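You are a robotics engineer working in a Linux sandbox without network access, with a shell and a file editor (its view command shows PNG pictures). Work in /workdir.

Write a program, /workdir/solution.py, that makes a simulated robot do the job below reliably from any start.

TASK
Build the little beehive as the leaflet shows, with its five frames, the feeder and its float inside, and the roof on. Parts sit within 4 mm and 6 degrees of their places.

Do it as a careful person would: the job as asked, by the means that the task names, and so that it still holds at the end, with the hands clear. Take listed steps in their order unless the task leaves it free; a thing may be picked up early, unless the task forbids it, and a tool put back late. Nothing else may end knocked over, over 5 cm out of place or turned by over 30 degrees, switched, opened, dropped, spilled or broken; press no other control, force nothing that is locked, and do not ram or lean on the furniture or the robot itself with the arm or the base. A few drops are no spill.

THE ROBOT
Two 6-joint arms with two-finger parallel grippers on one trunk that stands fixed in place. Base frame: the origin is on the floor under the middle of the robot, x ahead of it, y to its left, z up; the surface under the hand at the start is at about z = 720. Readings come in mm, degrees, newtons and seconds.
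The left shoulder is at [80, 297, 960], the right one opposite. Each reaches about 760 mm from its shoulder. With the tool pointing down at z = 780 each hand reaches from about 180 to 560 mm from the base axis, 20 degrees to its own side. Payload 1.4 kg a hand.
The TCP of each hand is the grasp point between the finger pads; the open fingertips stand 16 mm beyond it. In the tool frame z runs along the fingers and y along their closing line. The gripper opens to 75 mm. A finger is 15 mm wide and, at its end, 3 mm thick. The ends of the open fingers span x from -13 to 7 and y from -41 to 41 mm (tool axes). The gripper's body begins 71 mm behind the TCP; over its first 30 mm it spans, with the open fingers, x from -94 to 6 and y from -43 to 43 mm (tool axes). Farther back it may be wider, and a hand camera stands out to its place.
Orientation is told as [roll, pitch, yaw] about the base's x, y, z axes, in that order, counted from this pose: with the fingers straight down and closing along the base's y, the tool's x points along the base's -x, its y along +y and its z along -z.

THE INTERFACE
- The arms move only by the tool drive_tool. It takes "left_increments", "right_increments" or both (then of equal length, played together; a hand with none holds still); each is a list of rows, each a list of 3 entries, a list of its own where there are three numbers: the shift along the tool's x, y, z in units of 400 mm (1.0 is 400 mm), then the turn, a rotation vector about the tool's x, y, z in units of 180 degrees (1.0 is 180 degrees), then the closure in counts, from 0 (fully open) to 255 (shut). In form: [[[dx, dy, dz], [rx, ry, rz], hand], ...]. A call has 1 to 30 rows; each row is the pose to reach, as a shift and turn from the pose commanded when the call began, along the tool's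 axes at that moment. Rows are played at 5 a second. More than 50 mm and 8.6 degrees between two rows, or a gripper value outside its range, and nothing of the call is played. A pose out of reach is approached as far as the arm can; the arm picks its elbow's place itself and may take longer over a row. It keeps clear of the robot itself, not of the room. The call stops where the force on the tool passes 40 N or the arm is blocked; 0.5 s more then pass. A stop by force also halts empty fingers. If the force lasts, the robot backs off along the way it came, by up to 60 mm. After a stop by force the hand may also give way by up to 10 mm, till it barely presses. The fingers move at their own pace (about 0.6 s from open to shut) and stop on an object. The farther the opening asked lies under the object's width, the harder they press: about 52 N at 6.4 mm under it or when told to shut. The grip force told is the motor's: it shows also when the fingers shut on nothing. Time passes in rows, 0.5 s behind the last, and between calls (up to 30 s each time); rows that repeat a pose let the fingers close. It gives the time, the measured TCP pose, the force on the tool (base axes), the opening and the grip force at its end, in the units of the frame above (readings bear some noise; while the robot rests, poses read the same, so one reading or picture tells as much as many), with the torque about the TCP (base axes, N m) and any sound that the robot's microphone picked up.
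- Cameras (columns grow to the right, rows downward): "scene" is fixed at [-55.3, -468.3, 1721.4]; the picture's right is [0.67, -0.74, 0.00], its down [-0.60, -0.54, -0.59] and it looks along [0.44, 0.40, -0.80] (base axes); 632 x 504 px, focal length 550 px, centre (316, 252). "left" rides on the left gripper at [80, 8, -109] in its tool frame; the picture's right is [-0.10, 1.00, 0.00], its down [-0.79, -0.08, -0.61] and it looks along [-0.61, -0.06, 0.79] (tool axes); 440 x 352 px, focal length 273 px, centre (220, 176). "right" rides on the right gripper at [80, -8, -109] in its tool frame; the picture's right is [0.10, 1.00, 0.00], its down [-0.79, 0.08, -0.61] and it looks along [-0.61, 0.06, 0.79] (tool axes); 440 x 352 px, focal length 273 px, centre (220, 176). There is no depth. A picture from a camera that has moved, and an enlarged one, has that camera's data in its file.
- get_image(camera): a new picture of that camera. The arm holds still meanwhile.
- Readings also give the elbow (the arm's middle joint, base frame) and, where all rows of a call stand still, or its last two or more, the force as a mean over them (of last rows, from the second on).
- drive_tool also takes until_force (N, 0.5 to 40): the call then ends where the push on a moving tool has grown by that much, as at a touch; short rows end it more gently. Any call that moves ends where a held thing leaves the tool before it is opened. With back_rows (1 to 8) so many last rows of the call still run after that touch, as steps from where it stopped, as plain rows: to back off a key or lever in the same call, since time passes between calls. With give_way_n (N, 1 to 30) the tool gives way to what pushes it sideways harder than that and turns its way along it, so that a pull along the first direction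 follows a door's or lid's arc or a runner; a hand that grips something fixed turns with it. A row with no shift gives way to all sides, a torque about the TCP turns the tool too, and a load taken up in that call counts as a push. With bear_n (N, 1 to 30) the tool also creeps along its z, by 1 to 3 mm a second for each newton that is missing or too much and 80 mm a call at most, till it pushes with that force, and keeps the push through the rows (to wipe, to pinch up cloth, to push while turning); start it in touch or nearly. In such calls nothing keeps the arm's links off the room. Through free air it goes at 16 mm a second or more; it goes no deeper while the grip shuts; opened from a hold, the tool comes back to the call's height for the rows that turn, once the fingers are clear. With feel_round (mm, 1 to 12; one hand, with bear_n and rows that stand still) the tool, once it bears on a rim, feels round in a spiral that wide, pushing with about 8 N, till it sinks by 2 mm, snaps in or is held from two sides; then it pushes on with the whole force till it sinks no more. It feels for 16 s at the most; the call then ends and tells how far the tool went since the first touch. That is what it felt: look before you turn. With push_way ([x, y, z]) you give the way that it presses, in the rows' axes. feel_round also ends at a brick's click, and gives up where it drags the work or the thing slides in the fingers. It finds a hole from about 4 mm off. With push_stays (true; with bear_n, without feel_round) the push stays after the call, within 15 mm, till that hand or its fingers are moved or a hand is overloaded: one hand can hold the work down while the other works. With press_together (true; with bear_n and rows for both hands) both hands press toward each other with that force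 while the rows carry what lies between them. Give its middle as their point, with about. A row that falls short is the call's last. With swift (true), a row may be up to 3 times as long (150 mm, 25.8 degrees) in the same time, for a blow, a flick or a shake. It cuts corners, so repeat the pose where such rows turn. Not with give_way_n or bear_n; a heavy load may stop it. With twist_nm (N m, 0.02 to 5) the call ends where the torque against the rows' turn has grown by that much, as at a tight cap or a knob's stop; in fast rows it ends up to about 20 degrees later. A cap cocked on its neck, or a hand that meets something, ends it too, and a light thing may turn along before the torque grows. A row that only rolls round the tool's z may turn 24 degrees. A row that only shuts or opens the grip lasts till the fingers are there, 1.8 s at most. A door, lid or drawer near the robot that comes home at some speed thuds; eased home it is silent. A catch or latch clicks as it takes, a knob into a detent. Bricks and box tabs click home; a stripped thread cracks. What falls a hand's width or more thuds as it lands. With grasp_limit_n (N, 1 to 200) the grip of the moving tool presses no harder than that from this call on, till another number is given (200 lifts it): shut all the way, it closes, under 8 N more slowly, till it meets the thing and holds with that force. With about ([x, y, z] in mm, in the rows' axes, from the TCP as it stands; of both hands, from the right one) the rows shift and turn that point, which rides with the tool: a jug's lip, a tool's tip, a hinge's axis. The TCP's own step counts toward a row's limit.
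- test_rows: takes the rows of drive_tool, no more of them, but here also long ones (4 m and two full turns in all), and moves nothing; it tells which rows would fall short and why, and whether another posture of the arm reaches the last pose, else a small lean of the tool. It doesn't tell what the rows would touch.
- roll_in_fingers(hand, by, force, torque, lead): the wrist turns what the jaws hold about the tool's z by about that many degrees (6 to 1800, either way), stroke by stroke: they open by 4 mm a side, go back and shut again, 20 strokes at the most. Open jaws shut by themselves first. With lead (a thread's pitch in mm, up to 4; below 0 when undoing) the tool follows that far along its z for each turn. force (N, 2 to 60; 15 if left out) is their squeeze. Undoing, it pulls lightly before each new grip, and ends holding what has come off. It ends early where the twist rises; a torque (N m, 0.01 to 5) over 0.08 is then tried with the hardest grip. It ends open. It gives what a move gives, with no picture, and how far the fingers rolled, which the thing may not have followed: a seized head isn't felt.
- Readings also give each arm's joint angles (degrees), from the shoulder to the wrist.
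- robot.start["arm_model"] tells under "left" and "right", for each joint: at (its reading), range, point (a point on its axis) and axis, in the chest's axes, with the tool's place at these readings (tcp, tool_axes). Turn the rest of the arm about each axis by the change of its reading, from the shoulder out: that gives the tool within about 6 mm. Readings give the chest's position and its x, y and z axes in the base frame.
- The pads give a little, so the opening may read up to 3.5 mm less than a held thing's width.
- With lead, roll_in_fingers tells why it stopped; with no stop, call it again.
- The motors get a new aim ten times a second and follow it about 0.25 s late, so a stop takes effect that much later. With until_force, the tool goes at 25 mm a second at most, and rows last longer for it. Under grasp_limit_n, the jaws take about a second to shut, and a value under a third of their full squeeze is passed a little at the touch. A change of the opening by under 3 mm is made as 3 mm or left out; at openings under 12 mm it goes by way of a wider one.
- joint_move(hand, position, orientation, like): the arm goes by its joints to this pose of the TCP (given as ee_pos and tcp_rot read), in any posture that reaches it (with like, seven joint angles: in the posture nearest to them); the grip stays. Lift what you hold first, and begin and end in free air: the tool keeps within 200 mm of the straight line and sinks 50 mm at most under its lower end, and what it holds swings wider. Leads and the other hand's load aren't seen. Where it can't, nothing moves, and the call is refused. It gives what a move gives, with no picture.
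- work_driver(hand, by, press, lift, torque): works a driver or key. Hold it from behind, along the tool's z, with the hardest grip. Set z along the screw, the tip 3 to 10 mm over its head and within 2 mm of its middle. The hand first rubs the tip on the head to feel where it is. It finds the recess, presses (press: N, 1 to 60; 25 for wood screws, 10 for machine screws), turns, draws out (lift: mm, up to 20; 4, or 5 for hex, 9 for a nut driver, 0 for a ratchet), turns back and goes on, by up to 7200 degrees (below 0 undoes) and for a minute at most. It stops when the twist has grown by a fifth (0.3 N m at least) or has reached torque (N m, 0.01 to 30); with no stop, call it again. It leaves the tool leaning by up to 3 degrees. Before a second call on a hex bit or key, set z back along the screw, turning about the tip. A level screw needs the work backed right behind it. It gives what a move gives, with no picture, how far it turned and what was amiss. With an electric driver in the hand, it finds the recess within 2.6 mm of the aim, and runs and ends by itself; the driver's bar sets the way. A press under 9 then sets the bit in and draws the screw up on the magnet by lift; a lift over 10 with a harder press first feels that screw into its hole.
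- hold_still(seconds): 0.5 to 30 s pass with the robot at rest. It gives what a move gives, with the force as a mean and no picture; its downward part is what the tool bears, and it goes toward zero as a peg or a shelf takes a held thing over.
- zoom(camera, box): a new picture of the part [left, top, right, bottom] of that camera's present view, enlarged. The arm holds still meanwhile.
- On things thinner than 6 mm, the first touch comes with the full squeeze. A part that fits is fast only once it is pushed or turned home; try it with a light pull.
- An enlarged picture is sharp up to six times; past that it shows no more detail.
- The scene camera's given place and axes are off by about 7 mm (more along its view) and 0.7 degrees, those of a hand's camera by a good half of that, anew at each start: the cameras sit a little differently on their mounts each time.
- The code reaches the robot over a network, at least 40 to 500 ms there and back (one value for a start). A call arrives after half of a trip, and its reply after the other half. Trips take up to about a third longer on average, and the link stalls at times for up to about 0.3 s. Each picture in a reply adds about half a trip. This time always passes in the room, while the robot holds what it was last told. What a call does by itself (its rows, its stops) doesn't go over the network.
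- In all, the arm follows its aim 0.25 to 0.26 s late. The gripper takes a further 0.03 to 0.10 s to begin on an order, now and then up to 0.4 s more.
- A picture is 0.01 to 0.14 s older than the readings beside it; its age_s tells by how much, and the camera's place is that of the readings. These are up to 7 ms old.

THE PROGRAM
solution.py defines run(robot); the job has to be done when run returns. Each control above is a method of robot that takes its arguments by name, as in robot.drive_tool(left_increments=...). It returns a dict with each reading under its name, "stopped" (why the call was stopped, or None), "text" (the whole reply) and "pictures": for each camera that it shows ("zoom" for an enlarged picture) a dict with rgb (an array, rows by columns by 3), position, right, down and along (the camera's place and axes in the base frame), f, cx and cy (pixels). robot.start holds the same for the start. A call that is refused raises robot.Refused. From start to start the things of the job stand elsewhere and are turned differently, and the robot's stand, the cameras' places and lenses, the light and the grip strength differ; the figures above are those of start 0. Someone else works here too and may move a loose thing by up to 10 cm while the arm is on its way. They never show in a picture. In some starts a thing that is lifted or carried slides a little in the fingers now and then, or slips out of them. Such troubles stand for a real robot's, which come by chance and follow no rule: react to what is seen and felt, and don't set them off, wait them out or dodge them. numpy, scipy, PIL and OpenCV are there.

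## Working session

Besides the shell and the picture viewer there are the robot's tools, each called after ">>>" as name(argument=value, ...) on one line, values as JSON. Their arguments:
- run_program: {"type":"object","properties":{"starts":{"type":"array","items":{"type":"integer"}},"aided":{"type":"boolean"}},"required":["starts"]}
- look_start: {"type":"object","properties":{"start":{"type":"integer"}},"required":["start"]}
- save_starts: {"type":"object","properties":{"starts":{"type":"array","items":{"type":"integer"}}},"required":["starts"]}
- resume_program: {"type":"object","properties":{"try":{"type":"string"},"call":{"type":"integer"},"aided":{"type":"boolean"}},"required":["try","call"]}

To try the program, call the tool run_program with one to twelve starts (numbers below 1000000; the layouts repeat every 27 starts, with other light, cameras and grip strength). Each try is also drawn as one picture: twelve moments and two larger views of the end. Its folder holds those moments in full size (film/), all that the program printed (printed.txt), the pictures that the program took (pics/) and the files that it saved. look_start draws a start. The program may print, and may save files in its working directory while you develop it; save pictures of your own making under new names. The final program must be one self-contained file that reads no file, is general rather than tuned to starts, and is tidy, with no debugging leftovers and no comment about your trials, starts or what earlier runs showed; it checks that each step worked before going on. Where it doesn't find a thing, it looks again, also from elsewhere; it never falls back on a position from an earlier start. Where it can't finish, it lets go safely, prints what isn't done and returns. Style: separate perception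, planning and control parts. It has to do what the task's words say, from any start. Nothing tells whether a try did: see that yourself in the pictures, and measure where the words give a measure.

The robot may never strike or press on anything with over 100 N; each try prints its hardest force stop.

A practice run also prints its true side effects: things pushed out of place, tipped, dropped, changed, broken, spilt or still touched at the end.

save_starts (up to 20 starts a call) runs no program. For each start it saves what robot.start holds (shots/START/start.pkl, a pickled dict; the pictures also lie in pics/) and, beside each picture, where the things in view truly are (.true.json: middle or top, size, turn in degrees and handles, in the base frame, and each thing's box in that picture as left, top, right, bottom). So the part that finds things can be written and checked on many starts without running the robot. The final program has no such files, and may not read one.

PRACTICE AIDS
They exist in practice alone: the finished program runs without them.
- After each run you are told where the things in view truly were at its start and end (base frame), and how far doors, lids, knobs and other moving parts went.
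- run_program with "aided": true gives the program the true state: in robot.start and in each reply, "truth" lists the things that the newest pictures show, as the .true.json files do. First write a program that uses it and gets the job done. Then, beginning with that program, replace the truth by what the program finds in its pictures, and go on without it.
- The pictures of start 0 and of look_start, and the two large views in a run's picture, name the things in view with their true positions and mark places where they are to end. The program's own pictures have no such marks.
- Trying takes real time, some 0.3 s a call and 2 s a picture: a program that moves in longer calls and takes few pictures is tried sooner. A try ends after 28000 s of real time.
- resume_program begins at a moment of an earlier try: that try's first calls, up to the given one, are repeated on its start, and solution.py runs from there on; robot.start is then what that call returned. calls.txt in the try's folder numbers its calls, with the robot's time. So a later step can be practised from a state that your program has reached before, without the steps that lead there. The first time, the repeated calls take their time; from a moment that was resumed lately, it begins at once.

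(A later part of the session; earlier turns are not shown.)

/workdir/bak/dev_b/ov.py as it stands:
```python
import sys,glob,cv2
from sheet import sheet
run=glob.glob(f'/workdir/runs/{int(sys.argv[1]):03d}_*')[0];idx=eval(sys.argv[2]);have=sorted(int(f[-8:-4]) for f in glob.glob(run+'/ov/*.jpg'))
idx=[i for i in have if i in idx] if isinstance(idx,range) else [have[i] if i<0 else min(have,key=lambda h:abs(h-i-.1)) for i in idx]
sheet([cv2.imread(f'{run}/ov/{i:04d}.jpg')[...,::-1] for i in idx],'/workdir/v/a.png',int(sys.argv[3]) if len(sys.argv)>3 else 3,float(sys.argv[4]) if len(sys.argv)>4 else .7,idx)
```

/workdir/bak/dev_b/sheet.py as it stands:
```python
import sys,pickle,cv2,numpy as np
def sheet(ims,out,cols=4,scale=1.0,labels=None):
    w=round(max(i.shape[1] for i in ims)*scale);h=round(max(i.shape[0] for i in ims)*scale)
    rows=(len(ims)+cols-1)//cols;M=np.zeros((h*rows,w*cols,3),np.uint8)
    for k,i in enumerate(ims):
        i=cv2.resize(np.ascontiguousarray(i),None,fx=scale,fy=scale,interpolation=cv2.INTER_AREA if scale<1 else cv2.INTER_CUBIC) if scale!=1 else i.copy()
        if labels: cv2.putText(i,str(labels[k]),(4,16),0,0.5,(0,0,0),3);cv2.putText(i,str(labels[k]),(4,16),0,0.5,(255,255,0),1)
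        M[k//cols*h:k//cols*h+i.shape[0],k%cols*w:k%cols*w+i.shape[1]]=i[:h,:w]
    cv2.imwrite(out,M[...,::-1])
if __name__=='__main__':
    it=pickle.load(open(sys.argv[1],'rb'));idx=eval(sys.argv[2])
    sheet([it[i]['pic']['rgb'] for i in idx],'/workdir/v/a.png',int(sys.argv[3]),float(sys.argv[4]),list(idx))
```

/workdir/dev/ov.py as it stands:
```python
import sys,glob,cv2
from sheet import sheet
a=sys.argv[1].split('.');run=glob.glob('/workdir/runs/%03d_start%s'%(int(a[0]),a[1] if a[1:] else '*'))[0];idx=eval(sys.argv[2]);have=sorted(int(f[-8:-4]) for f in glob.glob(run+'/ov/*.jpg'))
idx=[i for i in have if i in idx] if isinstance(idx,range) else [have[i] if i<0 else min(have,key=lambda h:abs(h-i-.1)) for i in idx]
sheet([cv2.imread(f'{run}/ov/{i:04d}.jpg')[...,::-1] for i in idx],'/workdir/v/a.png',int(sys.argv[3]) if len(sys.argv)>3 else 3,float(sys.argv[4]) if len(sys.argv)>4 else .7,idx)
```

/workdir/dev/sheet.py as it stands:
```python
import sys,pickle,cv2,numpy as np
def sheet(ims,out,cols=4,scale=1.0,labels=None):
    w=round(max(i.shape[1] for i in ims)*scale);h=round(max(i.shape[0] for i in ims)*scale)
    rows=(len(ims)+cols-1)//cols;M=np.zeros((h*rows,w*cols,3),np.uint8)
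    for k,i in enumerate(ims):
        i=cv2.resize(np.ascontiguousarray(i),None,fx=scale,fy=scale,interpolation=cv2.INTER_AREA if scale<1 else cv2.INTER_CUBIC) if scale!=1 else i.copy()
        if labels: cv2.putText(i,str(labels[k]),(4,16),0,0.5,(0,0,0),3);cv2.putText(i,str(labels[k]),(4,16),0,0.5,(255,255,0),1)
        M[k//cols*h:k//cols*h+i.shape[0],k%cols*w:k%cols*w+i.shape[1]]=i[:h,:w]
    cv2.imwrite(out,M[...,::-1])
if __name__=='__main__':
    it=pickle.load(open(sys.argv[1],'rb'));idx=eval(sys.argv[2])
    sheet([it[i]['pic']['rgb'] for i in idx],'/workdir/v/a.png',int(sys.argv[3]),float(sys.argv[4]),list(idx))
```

```bash
cd /workdir; awk '$1>=600 && $1<=680' runs/046_start168/log.txt | cut -c1-220; echo; awk '$1>=615 && $1<=660' runs/046_start168/looks.txt | cut -c1-260
```

```text
600 choose feeder 0.72/281 0.73/291
600 placed 0.3 -0.6 0.3 -0.2 -0.0 0.8
600 TRUE feeder -0.1 -1.3 0.2 1.0 0.0
600 == float t=1643
600 plan float left 29
609 reach float 1.2 -0.4 1.0 -0.1 0.1 0.1
612 in hand 10.9 -0.2 0.0 1.8 -0.0 0.1 0.0
613 watch right 0.86 best 0.53 scene 5.88
622 align -1.0 -0.2 0.2 0.2 -0.0 -0.0 0.35
626 align -0.1 -0.1 0.8 0.2 -0.2 0.0 0.27
627 !!  ['heard: thud']
630 choose float 0.67/49 0.55/175
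630 placed -1.0 -7.4 96.9 -7.7 0.2 0.7
630 plan float left 14
631 watch right 0.43 best 0.42 scene 4.61
637 reach float -0.9 -0.3 -0.8 -1.6 0.2 0.1
639 reach float -0.1 1.5 -0.6 -0.1 -0.2 0.2
641 PRINT the fingers didn't shut on the float
641 plan float left 16
641 watch right 0.43 best 0.34 scene 4.85
646 reach float -0.2 0.1 0.1 -0.0 -0.1 0.0
648 PRINT the fingers didn't shut on the float
648 plan float left 12
648 watch right 0.43 best 0.34 scene 4.61
653 reach float 1.0 -0.5 0.2 0.1 0.1 0.1
655 PRINT the fingers didn't shut on the float
655 plan float right 8
663 reach float 0.5 0.1 0.8 -0.3 -0.1 0.2
665 PRINT the fingers didn't shut on the float
665 plan float right 11
671 reach float -0.6 1.6 -1.3 0.1 -0.1 0.1
673 reach float -1.6 0.0 1.0 0.2 -0.2 0.1
675 reach float -0.4 0.4 0.5 -0.1 -0.1 -0.1
677 PRINT the fingers didn't shut on the float
677 plan float right 9
678 watch left 0.94 best 0.90 scene 4.28

615 drive left 2 [286.1, 130.4, 884.2] [-2.4, 2.3, -0.5] 10.9  []
616 left camera 273 back wall:0.87/89 front wall:0.59/10 end wall 1:0.85/72 runner 1:0.82/54 frame 1:0.85/11 frame 2:0.91/107 frame 3:0.88/127 frame 4:0.65/183 frame 5:0.66/132 feeder:0.65/44 float:0.70/59 cork:0.91/17
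617 right camera 990 wall rack:0.92/51 back wall:0.77/36 front wall:0.77/92 end wall 1:0.90/141 end wall 2:0.91/44 runner rack:0.59/44 runner 1:0.81/25 runner 2:0.77/82 frame 1:0.89/62 frame 2:0.89/66 frame 3:0.87/74 frame 4:0.85/54 frame 5:0.76/77 feeder:0.85
618 scene camera 3462 back wall:0.90/140 front wall:0.90/83 runner 1:0.88/96 frame rack:0.92/40 frame 1:0.85/48 frame 2:0.87/115 frame 3:0.84/127 frame 4:0.82/120 frame 5:0.84/44 roof:0.88/19 entrance block:0.88/35
619 drive left 5 [287.2, 131.2, 859.8] [-0.6, 0.2, 1.5] 10.9  []
620 left camera 273 back wall:0.90/73 end wall 1:0.73/98 runner 1:0.89/41 frame 2:0.90/82 frame 3:0.90/136 frame 4:0.81/171 frame 5:0.66/104 feeder:0.44/91 float:0.76/59 cork:0.91/13
621 right camera 1011 wall rack:0.90/45 back wall:0.81/19 front wall:0.77/95 end wall 1:0.90/153 end wall 2:0.91/48 runner rack:0.64/49 runner 1:0.70/10 runner 2:0.75/86 frame 1:0.89/72 frame 2:0.89/75 frame 3:0.87/83 frame 4:0.87/85 frame 5:0.87/61 feeder:0.8
622 scene camera 3462 back wall:0.90/145 front wall:0.90/86 runner 1:0.88/99 frame rack:0.92/36 frame 1:0.86/56 frame 2:0.87/117 frame 3:0.84/126 frame 4:0.81/126 frame 5:0.85/43 floor:0.87/12 entrance block:0.89/73
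623 drive left 4 [286.5, 132.1, 860.6] [-1.0, 0.4, 1.6] 10.9  []
624 left camera 273 back wall:0.86/72 end wall 1:0.71/96 runner 1:0.87/41 frame 2:0.91/81 frame 3:0.90/140 frame 4:0.81/169 frame 5:0.64/106 feeder:0.58/91 float:0.72/59 cork:0.91/13
625 right camera 1009 wall rack:0.90/45 back wall:0.83/20 front wall:0.74/95 end wall 1:0.90/151 end wall 2:0.91/48 runner rack:0.61/50 runner 1:0.76/12 runner 2:0.76/85 frame 1:0.88/70 frame 2:0.90/72 frame 3:0.90/77 frame 4:0.90/81 frame 5:0.83/63 feeder:0.8
626 scene camera 3462 back wall:0.90/146 front wall:0.90/87 runner 1:0.88/100 frame rack:0.92/36 frame 1:0.86/58 frame 2:0.86/117 frame 3:0.85/126 frame 4:0.82/127 frame 5:0.84/44 floor:0.90/11 entrance block:0.89/71
627 drive left 11 [289.6, 130.2, 896.4] [0.4, -0.3, -1.4] 16.0  ['heard: thud']
628 left camera 273 back wall:0.87/98 front wall:0.70/9 end wall 1:0.83/77 runner 1:0.88/61 frame 1:0.92/49 frame 2:0.91/114 frame 3:0.81/120 frame 4:0.68/199 frame 5:0.57/71 feeder:0.65/106 float:0.22/89 cork:0.91/18
629 right camera 1010 wall rack:0.90/45 back wall:0.79/40 front wall:0.77/98 end wall 1:0.90/152 end wall 2:0.92/45 runner rack:0.63/48 runner 1:0.85/35 runner 2:0.76/81 frame 1:0.86/65 frame 2:0.87/69 frame 3:0.87/73 frame 4:0.87/102 frame 5:0.75/37 feeder:0.
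630 scene camera 3462 back wall:0.89/145 front wall:0.90/86 runner 1:0.90/97 frame rack:0.92/36 frame 1:0.84/58 frame 2:0.86/115 frame 3:0.83/126 frame 4:0.80/123 frame 5:0.85/45 floor:0.86/12 entrance block:0.89/73
631 drive right 4 [105.5, -98.0, 1012.0] [0.5, -0.6, 2.7] 75.0  []
632 drive left 3 [289.5, 129.6, 897.4] [0.3, 2.2, -1.0] 31.9  []
633 drive left 4 [273.9, 153.2, 915.9] [2.6, -2.7, 1.4] 31.9  []
634 left camera 273 back wall:0.86/88 end wall 1:0.88/65 end wall 2:0.84/23 runner 1:0.84/53 frame rack:0.92/14 frame 1:0.91/91 frame 2:0.93/92 frame 3:0.91/100 frame 4:0.81/124 frame 5:0.78/99 feeder:0.71/114 floor:0.77/53 roof:0.91/16 float:0.39/55 cork:0.90
635 drive left 2 [276.9, 154.0, 901.8] [-0.9, -0.7, 1.9] 31.9  []
636 drive left 5 [278.1, 153.2, 875.2] [-0.1, -0.4, 2.4] 31.9  []
637 left camera 273 back wall:0.76/72 front wall:0.62/8 end wall 1:0.87/74 runner 1:0.88/57 runner 2:0.73/31 frame rack:0.91/10 frame 1:0.91/60 frame 2:0.92/113 frame 3:0.90/127 frame 4:0.86/117 frame 5:0.74/132 feeder:0.65/116 floor:0.64/64 roof:0.90/14 float
638 drive left 4 [279.2, 154.8, 875.0] [0.1, -0.6, 0.7] 31.9  []
639 left camera 273 back wall:0.78/79 front wall:0.59/9 end wall 1:0.88/84 runner 1:0.88/59 runner 2:0.75/39 frame rack:0.91/9 frame 1:0.92/56 frame 2:0.92/114 frame 3:0.91/125 frame 4:0.80/143 frame 5:0.74/97 feeder:0.66/113 floor:0.69/61 roof:0.93/13 float:0
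640 drive left 3 [278.5, 154.5, 874.8] [0.3, -0.3, 1.7] 0.0  []
641 drive left 3 [278.5, 154.6, 874.0] [-1.9, 1.4, 0.1] 31.9  []
642 drive left 3 [275.3, 158.1, 914.6] [1.7, -2.9, 0.8] 31.9  []
643 left camera 273 back wall:0.79/100 end wall 1:0.85/76 end wall 2:0.81/13 runner 1:0.85/78 frame rack:0.92/28 frame 1:0.92/71 frame 2:0.91/78 frame 3:0.90/82 frame 4:0.79/105 frame 5:0.76/80 feeder:0.67/79 floor:0.80/66 roof:0.93/20 float:0.24/65 cork:0.92/
644 drive left 1 [274.6, 158.4, 902.0] [-1.7, 0.2, 0.9] 31.9  []
645 drive left 5 [275.3, 157.4, 877.0] [-1.0, 0.0, 1.1] 31.9  []
646 left camera 273 back wall:0.79/83 front wall:0.66/34 end wall 1:0.92/71 runner 1:0.85/64 runner 2:0.67/50 frame rack:0.91/16 frame 1:0.90/43 frame 2:0.92/89 frame 3:0.91/112 frame 4:0.82/121 frame 5:0.79/100 feeder:0.69/91 floor:0.71/80 roof:0.89/18 float:
647 drive left 3 [274.5, 157.2, 875.7] [-0.5, -0.1, 0.7] 0.0  []
648 drive left 3 [274.7, 157.4, 875.8] [-2.1, 0.9, 0.2] 31.9  []
649 drive left 6 [280.9, 148.8, 912.1] [-3.0, 2.8, -0.5] 31.9  []
650 left camera 273 back wall:0.88/82 front wall:0.71/52 end wall 1:0.86/67 end wall 2:0.87/18 runner 1:0.83/57 runner 2:0.71/32 frame 1:0.88/112 frame 2:0.91/111 frame 3:0.84/116 frame 4:0.75/127 frame 5:0.71/88 feeder:0.66/112 floor:0.66/52 float:0.34/64 cor
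651 drive left 2 [277.5, 151.1, 899.5] [0.2, 0.4, 1.6] 31.9  []
652 drive left 5 [277.6, 150.9, 872.5] [-0.5, 0.3, 1.4] 31.9  []
653 left camera 273 back wall:0.86/66 front wall:0.70/95 end wall 1:0.81/72 runner 1:0.86/53 runner 2:0.74/59 frame 1:0.90/67 frame 2:0.91/136 frame 3:0.90/134 frame 4:0.82/130 frame 5:0.76/127 feeder:0.69/123 floor:0.60/35 float:0.18/56 cork:0.93/16
654 drive left 3 [277.6, 151.2, 871.4] [2.1, -1.4, 0.5] 0.0  []
655 drive left 3 [278.1, 150.9, 871.4] [-1.8, 1.3, 0.4] 31.9  []
656 drive left 3 [278.7, 151.9, 872.2] [0.7, -0.1, 1.6] 75.0  []
657 drive left 28 [158.0, 587.5, 1120.6] [0.7, 1.0, -2.0] 75.0  []
658 drive right 3 [106.4, -98.9, 1010.5] [-1.0, 1.2, 2.3] 32.5  []
659 drive right 16 [284.7, 151.9, 918.5] [-3.9, -4.4, -0.8] 32.5  []
660 right camera 273 wall rack:0.53/24 front wall:0.77/109 end wall 1:0.75/65 end wall 2:0.87/10 runner 2:0.75/73 frame 1:0.87/60 frame 2:0.87/67 frame 3:0.84/67 frame 4:0.70/79 frame 5:0.62/71 feeder:0.60/61 floor:0.58/74 crown board:0.66/51 float:0.27/54
```

```bash
cd /workdir; awk '$1>=645 && $1<=700' runs/046_start172/log.txt | cut -c1-220; echo; awk '$1>=660 && $1<=690' runs/046_start172/looks.txt | cut -c1-260
```

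```text
646 down 2.5 -0.6 1.3 -0.1 -0.2 0.2
650 choose feeder 0.67/331 0.66/345
650 placed 1.6 -0.8 0.3 0.0 -0.1 0.1
650 TRUE feeder -1.4 -1.9 0.2 0.0 0.0
650 == float t=2054
650 plan float right 6
651 watch left 0.47 best 0.43 scene 4.63
657 reach float 0.1 -0.6 -0.4 -0.0 -0.1 -0.1
660 in hand 10.7 1.3 0.1 -0.8 0.0 0.0 0.0
669 align -0.6 -0.9 -0.0 -0.3 0.3 -0.2 0.20
670 !!  ['heard: thud']
673 choose float 0.53/36 0.53/176
673 placed 0.5 -2.5 87.1 -3.2 -3.2 7.9
673 plan float left 17
676 watch right 0.47 best 0.44 scene 3.06
682 reach float 0.6 -0.7 0.2 0.2 0.0 0.0
684 PRINT the fingers didn't shut on the float
685 plan float right 8
687 watch left 0.46 best 0.45 scene 4.26
693 reach float -0.5 -0.6 -0.3 -0.1 0.1 -0.1
695 PRINT the fingers didn't shut on the float
696 plan float left 15
698 watch right 0.42 best 0.42 scene 3.55

660 right camera 273 frame rack:0.90/52 float:0.90/50
661 drive right 12 [332.7, 1.7, 894.1] [-0.6, -0.4, 0.9] 10.7  []
662 drive right 2 [332.7, 2.5, 890.1] [-2.3, -2.9, -0.8] 10.7  []
663 right camera 273 wall rack:0.85/49 front wall:0.77/79 end wall 1:0.70/82 runner 2:0.75/61 frame 1:0.83/25 frame 2:0.88/81 frame 3:0.87/112 frame 4:0.67/141 frame 5:0.70/98 feeder:0.58/68 floor:0.35/13 crown board:0.87/21 float:0.64/51
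664 left camera 705 back wall:0.87/39 front wall:0.77/49 end wall 1:0.90/127 end wall 2:0.78/72 runner 1:0.81/28 runner 2:0.83/47 frame 1:0.92/75 frame 2:0.93/38 frame 3:0.93/32 frame 4:0.93/62 frame 5:0.93/99 feeder:0.88/105 floor:0.82/142 float:0.82/114
665 scene camera 2490 back wall:0.90/157 front wall:0.83/141 end wall 1:0.78/103 end wall 2:0.84/17 runner rack:0.90/45 runner 1:0.84/82 runner 2:0.79/78 frame 1:0.83/96 frame 2:0.78/187 frame 3:0.71/173 frame 4:0.71/87 frame 5:0.73/26 feeder:0.83/67 floor:0.7
666 drive right 5 [331.9, 3.2, 865.9] [-2.8, -2.4, 0.2] 10.7  []
667 right camera 273 wall rack:0.66/26 back wall:0.79/17 front wall:0.74/70 end wall 1:0.77/84 runner 1:0.74/57 runner 2:0.79/49 frame 1:0.87/13 frame 2:0.86/60 frame 3:0.87/128 frame 4:0.75/145 frame 5:0.72/123 feeder:0.46/101 floor:0.65/46 float:0.75/52
668 left camera 708 back wall:0.89/54 front wall:0.76/42 end wall 1:0.89/129 end wall 2:0.80/56 runner 1:0.81/21 runner 2:0.84/40 frame rack:0.83/6 frame 1:0.93/62 frame 2:0.93/61 frame 3:0.93/61 frame 4:0.92/67 frame 5:0.92/38 feeder:0.76/23 floor:0.83/185 en
669 scene camera 2490 back wall:0.89/154 front wall:0.83/110 end wall 1:0.79/75 end wall 2:0.90/10 runner rack:0.90/16 runner 1:0.83/50 runner 2:0.80/79 frame 1:0.81/108 frame 2:0.78/193 frame 3:0.69/178 frame 4:0.73/117 frame 5:0.57/10 feeder:0.64/7 floor:0.7
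670 drive right 11 [333.1, -0.1, 903.1] [0.3, 0.1, -1.4] 15.6  ['heard: thud']
671 right camera 273 wall rack:0.88/50 front wall:0.69/97 end wall 1:0.67/79 runner 2:0.74/67 frame 1:0.84/41 frame 2:0.88/95 frame 3:0.85/104 frame 4:0.69/128 frame 5:0.70/90 feeder:0.50/99 floor:0.37/25 crown board:0.89/23 float:0.20/69
672 left camera 708 back wall:0.90/69 front wall:0.75/43 end wall 1:0.66/129 end wall 2:0.78/71 runner 1:0.75/65 runner 2:0.82/41 frame rack:0.75/6 frame 1:0.92/78 frame 2:0.93/84 frame 3:0.93/88 frame 4:0.93/95 frame 5:0.93/24 feeder:0.80/27 floor:0.83/197 en
673 scene camera 2490 back wall:0.89/180 front wall:0.83/129 end wall 1:0.78/100 end wall 2:0.85/10 runner rack:0.89/16 runner 1:0.81/65 runner 2:0.80/82 frame 1:0.80/109 frame 2:0.79/194 frame 3:0.70/179 frame 4:0.76/96 frame 5:0.73/30 feeder:0.79/82 floor:0.
674 drive right 3 [333.1, 0.2, 904.4] [-0.3, -1.1, -0.7] 74.6  []
675 drive right 30 [218.5, -164.4, 1007.9] [0.9, -0.1, 1.6] 74.6  []
676 drive right 4 [142.3, -106.3, 1010.6] [1.1, 0.3, 0.3] 74.6  []
677 drive left 3 [163.2, 52.4, 941.2] [0.0, 0.3, -0.6] 32.0  []
678 drive left 15 [326.3, 6.1, 911.8] [-0.2, 0.7, 2.0] 32.0  []
679 left camera 273 back wall:0.88/95 end wall 1:0.80/60 end wall 2:0.79/19 runner 1:0.80/76 frame rack:0.85/15 frame 1:0.93/68 frame 2:0.91/96 frame 3:0.89/92 frame 4:0.75/89 frame 5:0.64/101 feeder:0.72/72 floor:0.70/90 roof:0.78/59 float:0.04/59
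680 drive left 2 [325.3, 6.0, 893.9] [0.5, -0.7, 1.2] 32.0  []
681 drive left 5 [323.1, 5.4, 867.7] [0.1, -0.1, 1.9] 32.0  []
682 left camera 273 back wall:0.89/76 front wall:0.81/124 end wall 1:0.87/57 end wall 2:0.90/7 runner 1:0.80/50 runner 2:0.78/42 frame 1:0.87/38 frame 2:0.90/69 frame 3:0.91/110 frame 4:0.86/106 frame 5:0.75/85 feeder:0.78/89 floor:0.60/114 roof:0.82/53 float:
683 drive left 3 [322.6, 5.0, 867.7] [-0.9, 0.8, 1.4] 0.0  []
684 drive left 3 [322.7, 5.1, 866.6] [-1.9, 2.3, 0.3] 32.0  []
685 drive left 4 [323.3, 4.5, 903.9] [-1.6, 1.2, -2.2] 32.0  []
686 drive left 3 [323.1, 4.1, 905.2] [2.0, -1.6, 0.3] 74.6  []
687 drive left 14 [178.7, 77.3, 956.0] [1.2, -1.8, 1.4] 74.6  []
688 drive right 3 [142.3, -106.4, 1010.5] [0.0, 0.9, 1.1] 31.6  []
689 drive right 17 [335.3, -3.2, 905.8] [-0.5, -0.2, 2.4] 31.6  []
690 right camera 273 wall rack:0.85/29 front wall:0.81/113 end wall 1:0.80/79 runner 2:0.84/68 frame 1:0.79/22 frame 2:0.87/63 frame 3:0.81/69 frame 4:0.76/83 frame 5:0.50/65 feeder:0.45/71 floor:0.42/45 crown board:0.78/74 float:0.08/57
```

```bash
cd /workdir/dev; OMP_NUM_THREADS=1 python3 ov.py 46.168 "[628,629,630,634]" 2 1; cp /workdir/v/a.png /workdir/v/b.png; OMP_NUM_THREADS=1 python3 ov.py 46.172 "[671,672,673,679]" 2 1; grep -h "choose float" /workdir/runs/04[146]_*/log.txt | head -60
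```

```text
722 choose float 0.60/15 0.06/173
671 choose float 0.53/36 0.36/190
633 choose float 0.63/12 0.05/233
671 choose float 0.45/34 0.10/63
566 choose float 0.75/36 0.37/282
688 choose float 0.61/28 0.33/68
783 choose float 0.65/27 0.35/63
799 choose float 0.36/29 0.02/257
804 choose float 0.00/0 0.08/112
655 choose float 0.65/15 0.06/197
723 choose float 0.56/21 0.37/179
619 choose float 0.74/14 0.04/158
664 choose float 0.62/49 0.44/167
757 choose float 0.40/19 0.33/208
762 choose float 0.04/20 0.11/83
690 choose float 0.35/18 0.08/198
696 choose float 0.00/0 0.01/59
703 choose float 0.45/35 0.22/60
604 choose float 0.76/37 0.34/292
681 choose float 0.37/50 0.23/66
685 choose float 0.06/9 0.11/215
651 choose float 0.62/33 0.15/68
700 choose float 0.60/29 0.09/180
692 choose float 0.72/14 0.12/217
758 choose float 0.41/43 0.11/152
764 choose float 0.74/16 0.12/175
609 choose float 0.59/33 0.10/237
647 choose float 0.79/13 0.05/163
603 choose float 0.57/48 0.35/273
648 choose float 0.60/49 0.38/203
762 choose float 0.55/17 0.07/251
712 choose float 0.46/41 0.32/60
613 choose float 0.80/38 0.36/305
707 choose float 0.53/44 0.31/64
630 choose float 0.67/49 0.55/175
625 choose float 0.63/26 0.35/271
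651 choose float 0.58/37 0.15/157
673 choose float 0.53/36 0.53/176
600 choose float 0.71/15 0.05/178
660 choose float 0.62/28 0.10/160
```

View /workdir/v/b.png

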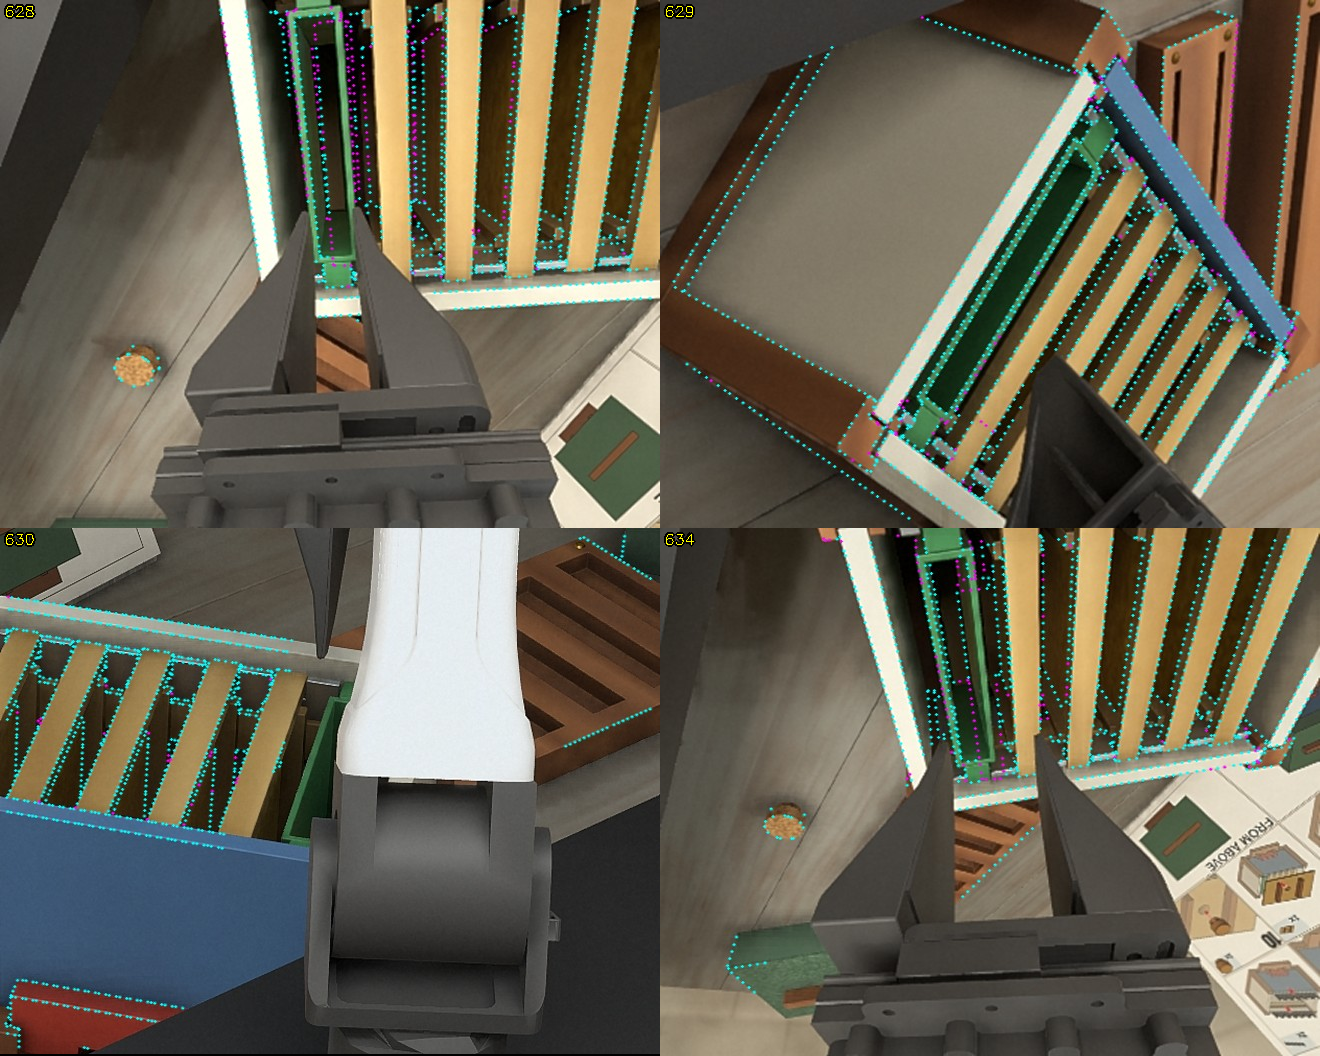

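View /workdir/v/a.png

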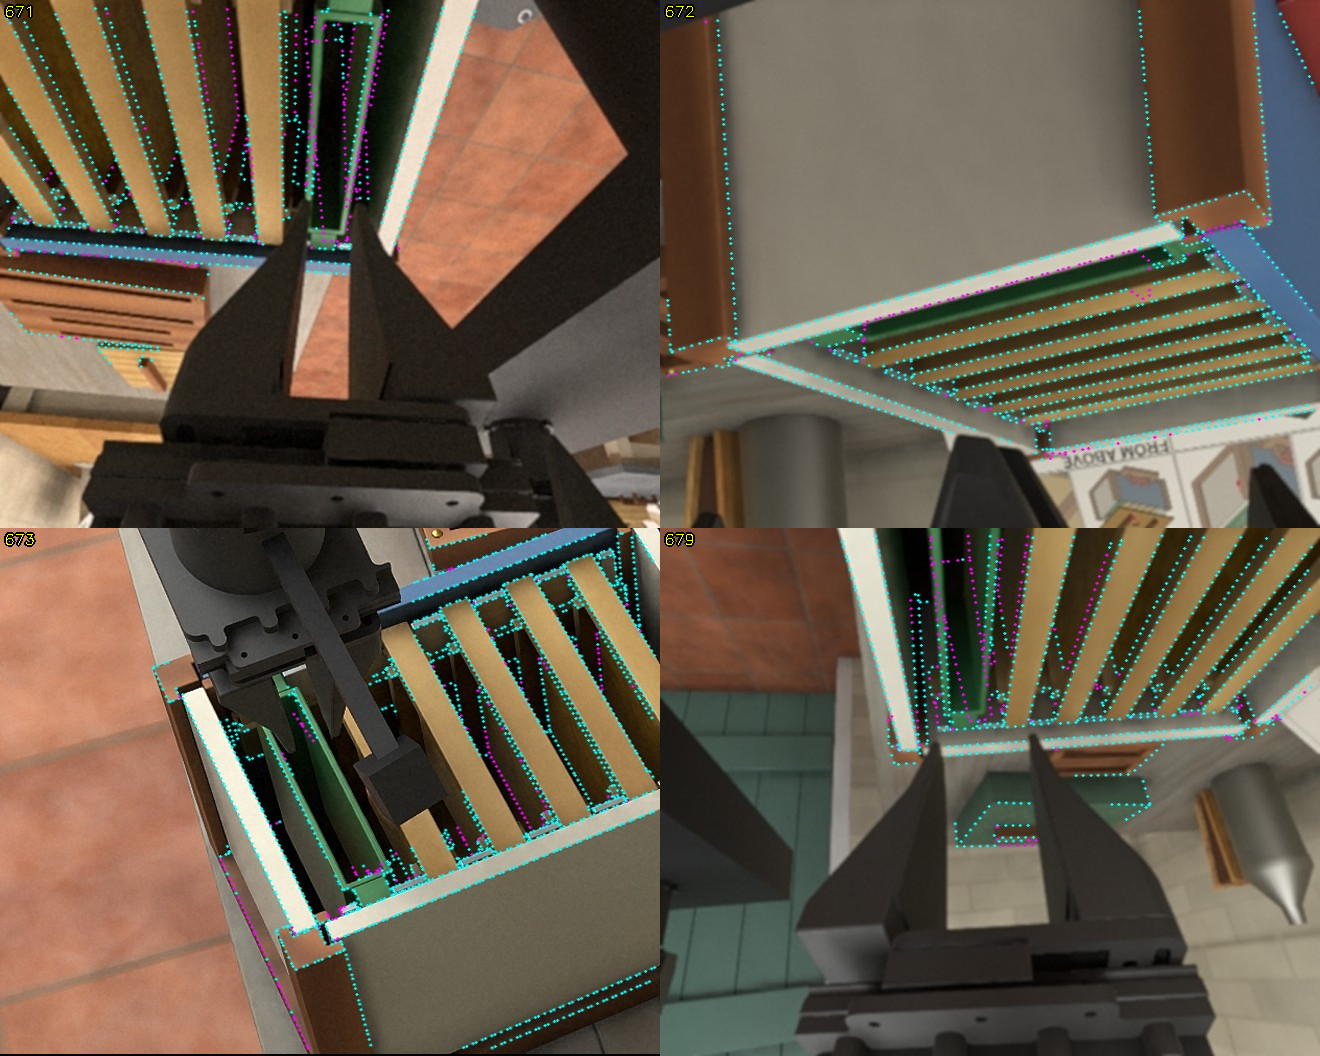

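```bash
cd /workdir; awk '$1>=60 && $1<=130' runs/046_start167/log.txt | cut -c1-200; echo ...; sed -n '/== cork/,$p' runs/046_start167/log.txt | head -60 | cut -c1-200
```

```text
62 front 50.5 35.8
67 front 50.8 25.3
69 survey floor 7/0; wall rack 7/-0; runner rack 7/-0; frame rack 7/-0; crown board 7/0; entrance block 7/-0; cork 7/-10;
69 == end wall 1 t=266
69 site 10 320.9 -1.1 -165.8 ['cork']
69 aside cork right 273 288.0 -450.0
76 reach cork 0.6 0.3 -0.6 -0.2 0.1 0.0
79 in hand 32.3 0.2 0.1 -0.5 0.0 0.6 0.0
80 !! stopped in row 7 (right hand): the held thing left the tool; the commanded pose is now the measured one ['heard: thud']
80 PRINT the cork has slipped out of the fingers
83 choose cork 0.03/65
87 choose cork 0.02/58
90 choose cork 0.01/54
93 choose cork 0.04/65
101 NOTE refound cork None 493.0 -66.0 720.0 -0.0 -0.0 -1.8
101 site 10 320.5 -1.1 -165.8 ['cork']
101 aside cork right 714 313.0 -450.0
108 reach cork 1.7 -1.1 -0.5 0.6 0.1 0.9
110 reach cork -0.2 -0.6 0.1 0.0 0.1 -0.3
112 PRINT the fingers didn't shut on the cork
113 site 10 320.5 -1.2 -165.8 ['cork']
113 aside cork right 273 288.0 -450.0
119 reach cork -1.0 -1.1 -3.5 -0.2 0.1 0.9
121 reach cork -0.4 0.8 0.2 -0.1 0.0 0.1
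123 PRINT the fingers didn't shut on the cork
124 site 10 320.5 -1.1 -165.8 ['cork']
124 aside cork right 25 313.0 -450.0
130 reach cork -1.4 -0.4 -0.5 -0.1 -0.1 -0.1
...
737 == cork t=2343
737 plan cork right 62
739 watch left 1.17 best 1.16 scene 1.35
745 reach cork 0.1 -0.9 -0.6 0.3 -0.0 0.3
748 in hand 31.7 -0.0 -0.0 -0.8 -0.0 -0.1 0.0
757 align -0.8 -0.1 0.9 -0.2 0.4 0.0 0.46
761 pushed -3.1 -1.9 3.9 -0.5 0.9 0.2
765 down -3.5 -2.0 3.8 -0.8 1.3 0.2
769 down -4.1 -1.9 3.3 -1.2 2.1 0.1
770 !!  ['the right tool went since the first touch: [0.4, 0.3, -0.1]']
773 down -2.8 -0.7 1.9 -0.7 2.8 -0.1
777 choose cork 0.73/108 0.71/89
777 placed -3.7 0.9 0.6 -1.2 0.9 -0.0
777 plan cork right 63
777 watch left 1.04 best 0.83 scene 1.34
783 reach cork -0.6 0.5 -0.9 -0.2 -0.0 0.1
786 in hand 32.0 -0.3 0.4 -0.8 0.2 -0.7 -0.1
795 align 0.4 0.6 0.9 0.0 0.4 -0.0 0.67
799 pushed -0.2 0.3 1.8 0.1 0.4 -0.1
803 down -0.2 0.6 1.4 0.8 -0.6 -0.1
807 choose cork 0.74/106 0.75/106
807 placed -1.8 1.0 0.9 0.7 -0.6 -0.2
807 TRUE cork -3.6 -1.6 9.5 34.0 86.0
807 == roof t=2919
807 plan roof right 7
808 watch left 0.36 best 0.33 scene 0.58
814 reach roof -0.0 0.5 -0.8 -0.2 0.1 0.1
817 in hand 17.9 0.2 0.1 -0.5 -0.0 0.0 -0.2
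826 align -1.3 -1.1 0.6 -0.4 0.3 0.0 0.34
829 pushed -0.4 -0.6 15.4 -0.3 -0.1 -0.0
832 align 1.7 -1.4 6.8 -0.3 -0.6 -0.2 0.36
835 moved roof 1 0.57/503 -> 0.88/485
835 align 1.4 -1.4 6.6 -0.5 1.2 -0.0 0.36
838 moved roof 1 0.34/496 -> 0.87/428
838 align 4.2 -0.7 6.1 -0.0 3.1 -0.2 0.38
841 moved roof 1 0.23/429 -> 0.87/342
841 align 4.5 -0.5 5.9 -0.4 3.4 -0.1 0.40
844 moved roof 1 0.33/345 -> 0.87/314
844 align 4.0 0.4 5.9 0.0 2.8 -0.4 0.41
847 down 4.3 1.0 9.8 0.2 3.0 -0.6
850 down 0.7 2.2 10.6 1.5 4.5 -0.9
851 !!  ['the right tool went since the first touch: [1.6, 0.0, -1.0]']
853 down 2.8 -0.1 8.5 1.5 7.1 0.2
854 !!  ['the right tool went since the first touch: [1.9, 0.0, -1.8]']
856 down 3.9 -2.5 6.4 0.7 8.7 1.5
857 PRINT the roof won't go home
862 moved floor 1 0.40/408 -> 0.76/372
865 align -4.0 1.7 -3.9 -0.2 1.5 0.6 0.41
868 align -2.5 1.6 -2.2 0.1 0.8 0.6 0.40
871 align -1.1 0.1 -0.8 -0.3 0.3 0.2 0.38
874 pushed -0.5 0.4 18.8 -0.1 1.7 -0.1
877 align 0.9 -2.2 -1.6 -0.3 -0.1 -0.3 0.83
880 align 0.4 -1.1 0.9 -0.3 0.1 -0.4 0.79
883 align -0.2 -1.2 -0.4 -0.1 -0.2 -0.3 0.77
886 align 0.8 0.3 -0.2 0.0 -0.2 -0.2 0.76
889 pushed -0.4 1.7 19.0 -0.0 1.4 0.2
890 !! stopped in row 1 (right hand): it sank and bears again, or is held from two sides; the commanded pose is now t ['the right tool went since the first touch: [0.6, -4.7, -8.8]']
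892 felt -4.6 0.7 9.3 3.3 7.0 -2.0
895 moved floor 1 0.46/15 -> 0.87/15
895 align -1.3 0.9 -4.1 -2.1 1.2 3.7 0.73
```

```bash
cd /workdir; sed -n '/== crown board/,$p' runs/046_start170/log.txt | head -70 | cut -c1-200; grep -n "site\|aside\|survey" runs/046_start170/log.txt | cut -c1-250; cat src/m6_plan.py
```

```text
651 == crown board t=1917
651 site 1 403.8 47.9 -99.2 []
651 plan crown board left 5
653 watch right 0.34 best 0.33 scene 1.04
660 reach crown board 1.1 0.5 1.0 -0.4 0.1 0.2
663 in hand 13.7 1.3 0.0 1.5 -0.2 0.2 0.0
671 align 0.1 1.9 2.2 0.3 -0.1 0.0 0.25
674 align 0.2 0.5 0.2 0.3 -0.1 -0.0 0.24
677 pushed 0.3 0.3 0.2 -0.0 -0.0 -0.0
680 down 0.3 0.1 0.1 0.0 -0.0 -0.1
684 choose crown board 0.89/918 0.88/919
684 placed 1.7 0.2 0.1 -0.0 -0.0 0.1
684 TRUE crown board 2.0 0.4 0.3 0.0 0.0
684 == cork t=2017
684 site 1 403.6 47.8 -99.3 []
684 aside cork right 687 413.0 -425.0
691 reach cork 11.5 -5.3 0.8 1.0 1.7 -0.4
693 reach cork 10.4 -6.2 1.8 1.5 1.9 -0.6
695 reach cork 11.0 -7.0 1.5 1.3 1.9 -0.8
695 PRINT the right hand can't get at the cork
696 site 1 403.6 47.8 -99.3 []
696 aside cork right 717 463.0 -450.0
698 NOTE seek cork
723 PRINT the cork has been moved
723 site 1 403.6 47.8 -99.3 ['cork']
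723 aside cork left 699 313.0 575.0
728 NOTE hidden cork
734 reach cork -0.9 -0.2 0.2 -0.1 -0.0 0.0
737 in hand 32.0 -1.8 -0.1 0.3 -0.1 0.5 -0.0
744 plan cork left 95
746 watch right 1.22 best 1.10 scene 2.51
752 reach cork 0.1 -0.4 -1.3 0.4 0.0 0.0
755 in hand 32.6 0.1 0.1 -0.1 0.1 -1.2 -0.0
764 align -0.1 -1.0 -0.7 -0.1 -0.4 -1.0 0.24
768 align 0.1 0.1 0.1 0.1 -0.0 -0.3 0.21
772 pushed 0.7 -0.0 3.0 -0.1 -0.0 -0.2
776 down 0.2 0.0 -0.5 -0.2 -0.1 -0.1
780 choose cork 0.86/98 0.86/99
780 placed -0.4 -1.1 0.5 -0.7 -0.7 0.0
780 TRUE cork 0.7 0.1 0.5 30.0 0.0
780 == roof t=2315
780 plan roof right 14
782 watch left 0.34 best 0.33 scene 0.60
789 reach roof 1.3 -1.0 -1.1 0.1 -0.1 0.2
791 reach roof -0.4 -0.6 0.3 0.3 -0.0 0.3
794 in hand 17.8 -1.3 0.2 0.9 0.2 -0.1 0.3
803 align 1.6 -2.0 -2.4 -0.2 -0.5 0.3 0.34
806 align -0.1 0.3 0.3 0.2 -0.1 -0.1 0.34
809 pushed -0.1 0.3 17.3 0.3 -0.0 -0.0
812 align -0.8 0.6 1.0 0.3 0.0 -0.0 0.35
815 down -0.9 1.1 -0.4 0.2 -0.0 -0.0
819 choose roof 0.86/598 0.86/598
819 placed 0.6 1.1 -0.2 0.2 -0.2 -0.0
819 TRUE roof -0.3 0.0 0.5 0.0 0.0
7:65 survey floor 5/-0; wall rack 6/0; runner rack 6/-0; frame rack 5/-0; crown board 5/0; roof 5/1; float 6/-0;
9:65 site 2 398.2 46.0 -100.1 []
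74:245 site 1 403.1 47.4 -99.0 []
75:245 aside entrance block left 264 238.0 500.0
212:611 site 1 403.7 47.8 -99.3 []
213:611 aside float right 542 288.0 -250.0
228:651 site 1 403.8 47.9 -99.2 []
241:684 site 1 403.6 47.8 -99.3 []
242:684 aside cork right 687 413.0 -425.0
247:696 site 1 403.6 47.8 -99.3 []
248:696 aside cork right 717 463.0 -450.0
251:723 site 1 403.6 47.8 -99.3 ['cork']
252:723 aside cork left 699 313.0 575.0
from m5_search import *

# ======================================================================================
# Planning 1: ways and viewpoints that are within reach and clear of everything
# ======================================================================================


def surface_points(shape, spacing):
    points = []
    for low, high in zip(shape.low, shape.high):
        grid = np.array(list(itertools.product(*(np.linspace(a, b, int(np.ceil((b - a) / spacing)) + 1) for a, b in zip(low, high)))))
        points.append(grid[((grid == low) | (grid == high)).any(1)])
    return np.concatenate(points)


FINGER_POINTS = {sign: surface_points(shape, 12) for sign, shape in FINGERS.items()}
PALM_POINTS = surface_points(PALM, 18)
LINK_POINTS = {k: surface_points(LINKS[k], 30) for k in (2, 3)}
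SKIN = {shape: surface_points(shape, 9) for shape in SHAPES.values()}


def hand_points(opening):
    return np.concatenate([PALM_POINTS] + [FINGER_POINTS[sign] + [0, sign * opening / 2, 0] for sign in (-1, 1)])


def clearance(points, shapes, most=40.0):
    """Least distance of the points from the shapes, up to most."""
    low, high = points.min(0), points.max(0)
    for shape, T in shapes:
        corners = moved(T, shape.corners)
        reach = max(most, 0)
        if (corners.min(0) < high + reach).all() and (corners.max(0) > low - reach).all():
            local = (points - T[:3, 3]) @ T[:3, :3]
            near = local[((local > shape.bounds[0] - reach) & (local < shape.bounds[1] + reach)).all(1)]
            if len(near):
                most = min(most, shape.distance(near).min())
    return most


def joint_way(side, start, goal):
    """Tool poses on the straight way in joint space, without the start."""
    a, b = joint_angles(side, start), joint_angles(side, goal)
    count = int(np.ceil(max(np.abs(b - a).max() / 4, gap(start, goal)[0] / 25, 1)))
    return [tool_at(side, a + (b - a) * k / count) for k in range(1, count)] + [goal]


def highest(arm, tool, height):
    """The tool raised straight up to this height, as far as the arm reaches."""
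    rises = np.arange(10, height - tool[2, 3] + 10, 10)
    return lifted(tool, max(itertools.takewhile(lambda rise: arm.slack(lifted(tool, rise)) > 2, rises), default=0))


def tucked(side, pan, roll=0.0):
    """The hand high and near the shoulder."""
    return tool_at(side, [pan, -5, 80, 75, 0, roll])


PARKED = {"left": tucked("left", 70), "right": tucked("right", -70)}
TABLE_TOP = (Shape([((-500, 1500), (-1500, 1500), (0, TABLE), "table")], []), np.eye(4))
UNSEEN = Shape([((-500, 1500), (-1500, 1500), (0, TABLE + 150), "table"), ((520, 1500), (-1500, 1500), (0, TABLE + 320), "table")], [])


def surroundings(belief):
    """The fixed things that the belief doesn't hold; the leaflet can't stand where a small part lies."""
    rack = belief.things["runner rack"]
    if rack.lost:
        return TRUNK[1:] + [(UNSEEN, np.eye(4))]
    small = [thing for thing in belief.known() if thing.name in SMALL and thing.parent is None]
    behind = max([0] + [thing.corners[:, 0].max() + 10 - rack.pose[0, 3] - BACKDROP.low[0, 0] for thing in small])
    return TRUNK[1:] + [(BACKDROP, rack.pose @ shift(behind))]


class Space:
    """What one arm, with its opening and a load in a grasp, has to keep clear of."""

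    ARM_GAP = 42.0  # the robot lets its arms come no nearer to each other than about this

    def __init__(self, belief, side, opening, load=None, grasp=None, ignore=()):
        self.side, self.arm = side, belief.arms[side]
        carried = [] if load is None else belief.family(load)
        self.fixed = [TABLE_TOP] + surroundings(belief)
        self.fixed += [(thing.shape, thing.pose) for thing in belief.known() if thing not in carried and thing not in ignore]
        self.other_arm = [part for arm in belief.arms.values() if arm is not self.arm for part in arm.shapes()]
        self.bare_hand = hand_points(opening)
        self.hand = np.concatenate([self.bare_hand] + [moved(inv(load.pose @ grasp) @ thing.pose, SKIN[thing.shape]) for thing in carried])

    def points(self, tool):
        links = link_poses(shift(*SHOULDER[self.side]), joint_angles(self.side, tool))
        return np.concatenate([moved(tool, self.hand)] + [moved(links[k], local) for k, local in LINK_POINTS.items()])

    def room(self, tool, most=40.0):
        points = self.points(tool)
        room = min(clearance(points, self.fixed, most), clearance(points, self.other_arm, most + self.ARM_GAP) - self.ARM_GAP)
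        if clearance(points[:len(self.hand)], TRUNK) < 40:  # the robot guards its trunk by where it reads its hand to be
            room = min(room, clearance(moved(self.arm.command_for(tool), self.bare_hand), TRUNK, most + 4) - 4)
        return room

    def alone(self):
        """The same space, once the other arm has made way."""
        self.other_arm = []
        return self

    def _is_clear(self, way, margin):
        """Whether the way keeps a margin, which may be small only straight above its two ends."""
        along = np.r_[0, np.cumsum([np.linalg.norm((b - a)[:2, 3]) + 2 * gap(a, b)[1] for a, b in zip(way, way[1:])])]
        needed = np.minimum(self.room(way[0], 5) + 0.15 * along, self.room(way[-1], 5) + 0.15 * (along[-1] - along))
        order = np.argsort(np.abs(along - along[-1] / 2))
        return all(self.room(way[k], margin + 1) > min(needed[k] - 1.5, margin) for k in order)

    def _tucked_near(self, tool):
        pan, *_, roll = joint_angles(self.side, tool)
        return tucked(self.side, max(pan, -55) if self.side == "left" else min(pan, 55), roll)

    def _detours(self, start, goal, persistent):
        """Poses to pass through, and the margin to keep: the plainest first, and in the end some at random."""
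        for height, tucks in ((0, 0), (900, 0), (940, 0), (990, 0), (990, 1), (990, 2), (990, 3), (0, 1), (0, 3)):
            up, down = highest(self.arm, start, height), highest(self.arm, goal, height)
            yield [up] + [self._tucked_near(T) for bit, T in ((1, up), (2, down)) if tucks & bit] + [down], 16
        up, down = highest(self.arm, start, 990), highest(self.arm, goal, 990)
        ends = joint_angles(self.side, np.array([up, down]))
        for pan, rest in ((1, 0), (0, 1), (0.5, 0), (0.5, 1), (1, 0.4)):
            yield [up, tool_at(self.side, ends[0] + (ends[1] - ends[0]) * np.r_[pan, [rest] * 5]), down], 16
        chance = np.random.default_rng(0)
        for _ in range(150 * persistent):
            up, down = (highest(self.arm, T, T[2, 3] + chance.uniform(0, 150)) for T in (start, goal))
            ends = joint_angles(self.side, np.array([up, down]))
            via = chance.dirichlet((1, 1)) @ ends + chance.normal((0, -10, -5, 0, 0, 0), 18)
            yield [up, tool_at(self.side, np.clip(via, JOINT_LOW + 8, JOINT_HIGH - 8)), down], 9

    def route(self, start, goal, persistent=False):
        """Tool poses from the start to the goal, or None."""
        for stops, margin in self._detours(start, goal, persistent):
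            way = [start] + between(start, stops[0], 20, 5)
            way += [T for a, b in zip(stops, stops[1:]) for T in joint_way(self.side, a, b)] + between(stops[-1], goal, 20, 5)
            if (slack(joint_angles(self.side, np.array(stops[1:-1]).reshape(-1, 4, 4))) > 0).all() and self._is_clear(way, margin):
                return way[1:]
        return None


def viewpoints(belief, side, target, distance, elevation, bearing=None):
    """Tool poses from which the hand camera sees the target past the fingers, the best suited first."""
    arm = belief.arms[side]
    toward = target - SHOULDER[side]
    yaw, lean, tilt, far = (g.ravel() for g in np.meshgrid(np.arctan2(toward[1], toward[0]) / DEG + np.arange(-105, 106, 15),
                                                           np.arange(-40, 61, 10), np.arange(-45, 46, 15), distance * np.array([0.8, 1, 1.2, 1.45])))
    tools = turn("z", yaw) @ turn("x", tilt) @ turn("y", -lean) @ DOWN
    rays = (tools @ arm.mount)[:, :3, :3] @ (np.array([0, -0.3, 1]) / np.hypot(0.3, 1))
    cameras = target - rays * far[:, None]
    tools[:, :3, 3] = cameras - (tools @ arm.mount)[:, :3, 3]
    room = arm.slack(tools)
    cost = np.abs(np.arcsin(-rays[:, 2]) / DEG - elevation) + 40 * np.abs(np.log(far / distance)) + 0.05 * np.abs(tilt) - 0.3 * np.minimum(room, 20)
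    if bearing is not None:
        cost += 0.5 * np.abs((np.arctan2(rays[:, 1], rays[:, 0]) / DEG - bearing + 180) % 360 - 180)
    in_sight = cast(TRUNK, target, -rays)[1] < 0
    # With the wrist close above the shoulder, the readings tell too little about the arm's posture.
    unfolded = np.linalg.norm((tools @ [-HAND_OFFSET, 0, -HAND, 1])[:, :2] - SHOULDER[side][:2], axis=1) > 70
    good = (room > 6) & in_sight & unfolded & (tools[:, 2, 3] > TABLE + 190)
    return tools[good][np.argsort(cost[good])]


def arm_shapes(side, tool, opening):
    """What an arm takes up at this tool pose."""
    links = link_poses(shift(*SHOULDER[side]), joint_angles(side, tool))
    return hand_shapes(tool, opening) + [(shape, links[k]) for k, shape in LINKS.items()]


class Stage:
    """A part in a hand at the poses where it matters most, as the other hand's camera would see it."""

    IN_FINGERS = spread((3, 0.3, 3), (0.3, 4, 0.3))

    def __init__(self, belief, side, thing, grasp, poses, opening):
        still = [(other.shape, other.pose) for other in belief.known() if thing not in other.line] + TRUNK
        self.shape, self.grasp, self.poses = thing.shape, grasp, poses
        self.scenes = [still + [(thing.shape, pose)] + arm_shapes(side, pose @ grasp, opening) for pose in poses]
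        self.middle = np.mean([moved(pose, thing.shape.middle) for pose in poses], axis=0)

    def vagueness(self, eye):
        """How unsure (mm) the part's corners stay when it is seen from this point."""
        every = max(1, len(self.shape.points) // 150)
        points, along = self.shape.points[::every], self.shape.along[::every]
        corners = np.concatenate([adjoint(shift(*-corner) @ self.grasp)[:3] for corner in self.shape.corners])
        total = 0.0
        for pose, shapes in zip(self.poses, self.scenes):
            rays = moved(pose, points) - eye
            across = np.cross(rays @ pose[:3, :3], along) / np.linalg.norm(rays, axis=1)[:, None]
            rows = np.c_[across, np.cross(points, across)][cast(shapes, eye, rays)[0] > 0.996] @ adjoint(self.grasp)
            cov = np.linalg.inv(np.diag(self.IN_FINGERS ** -2.0) + 0.3 * every * rows.T @ rows)
            total += np.sqrt(((corners @ cov) * corners).sum(1).max())
        return total / len(self.poses)
```

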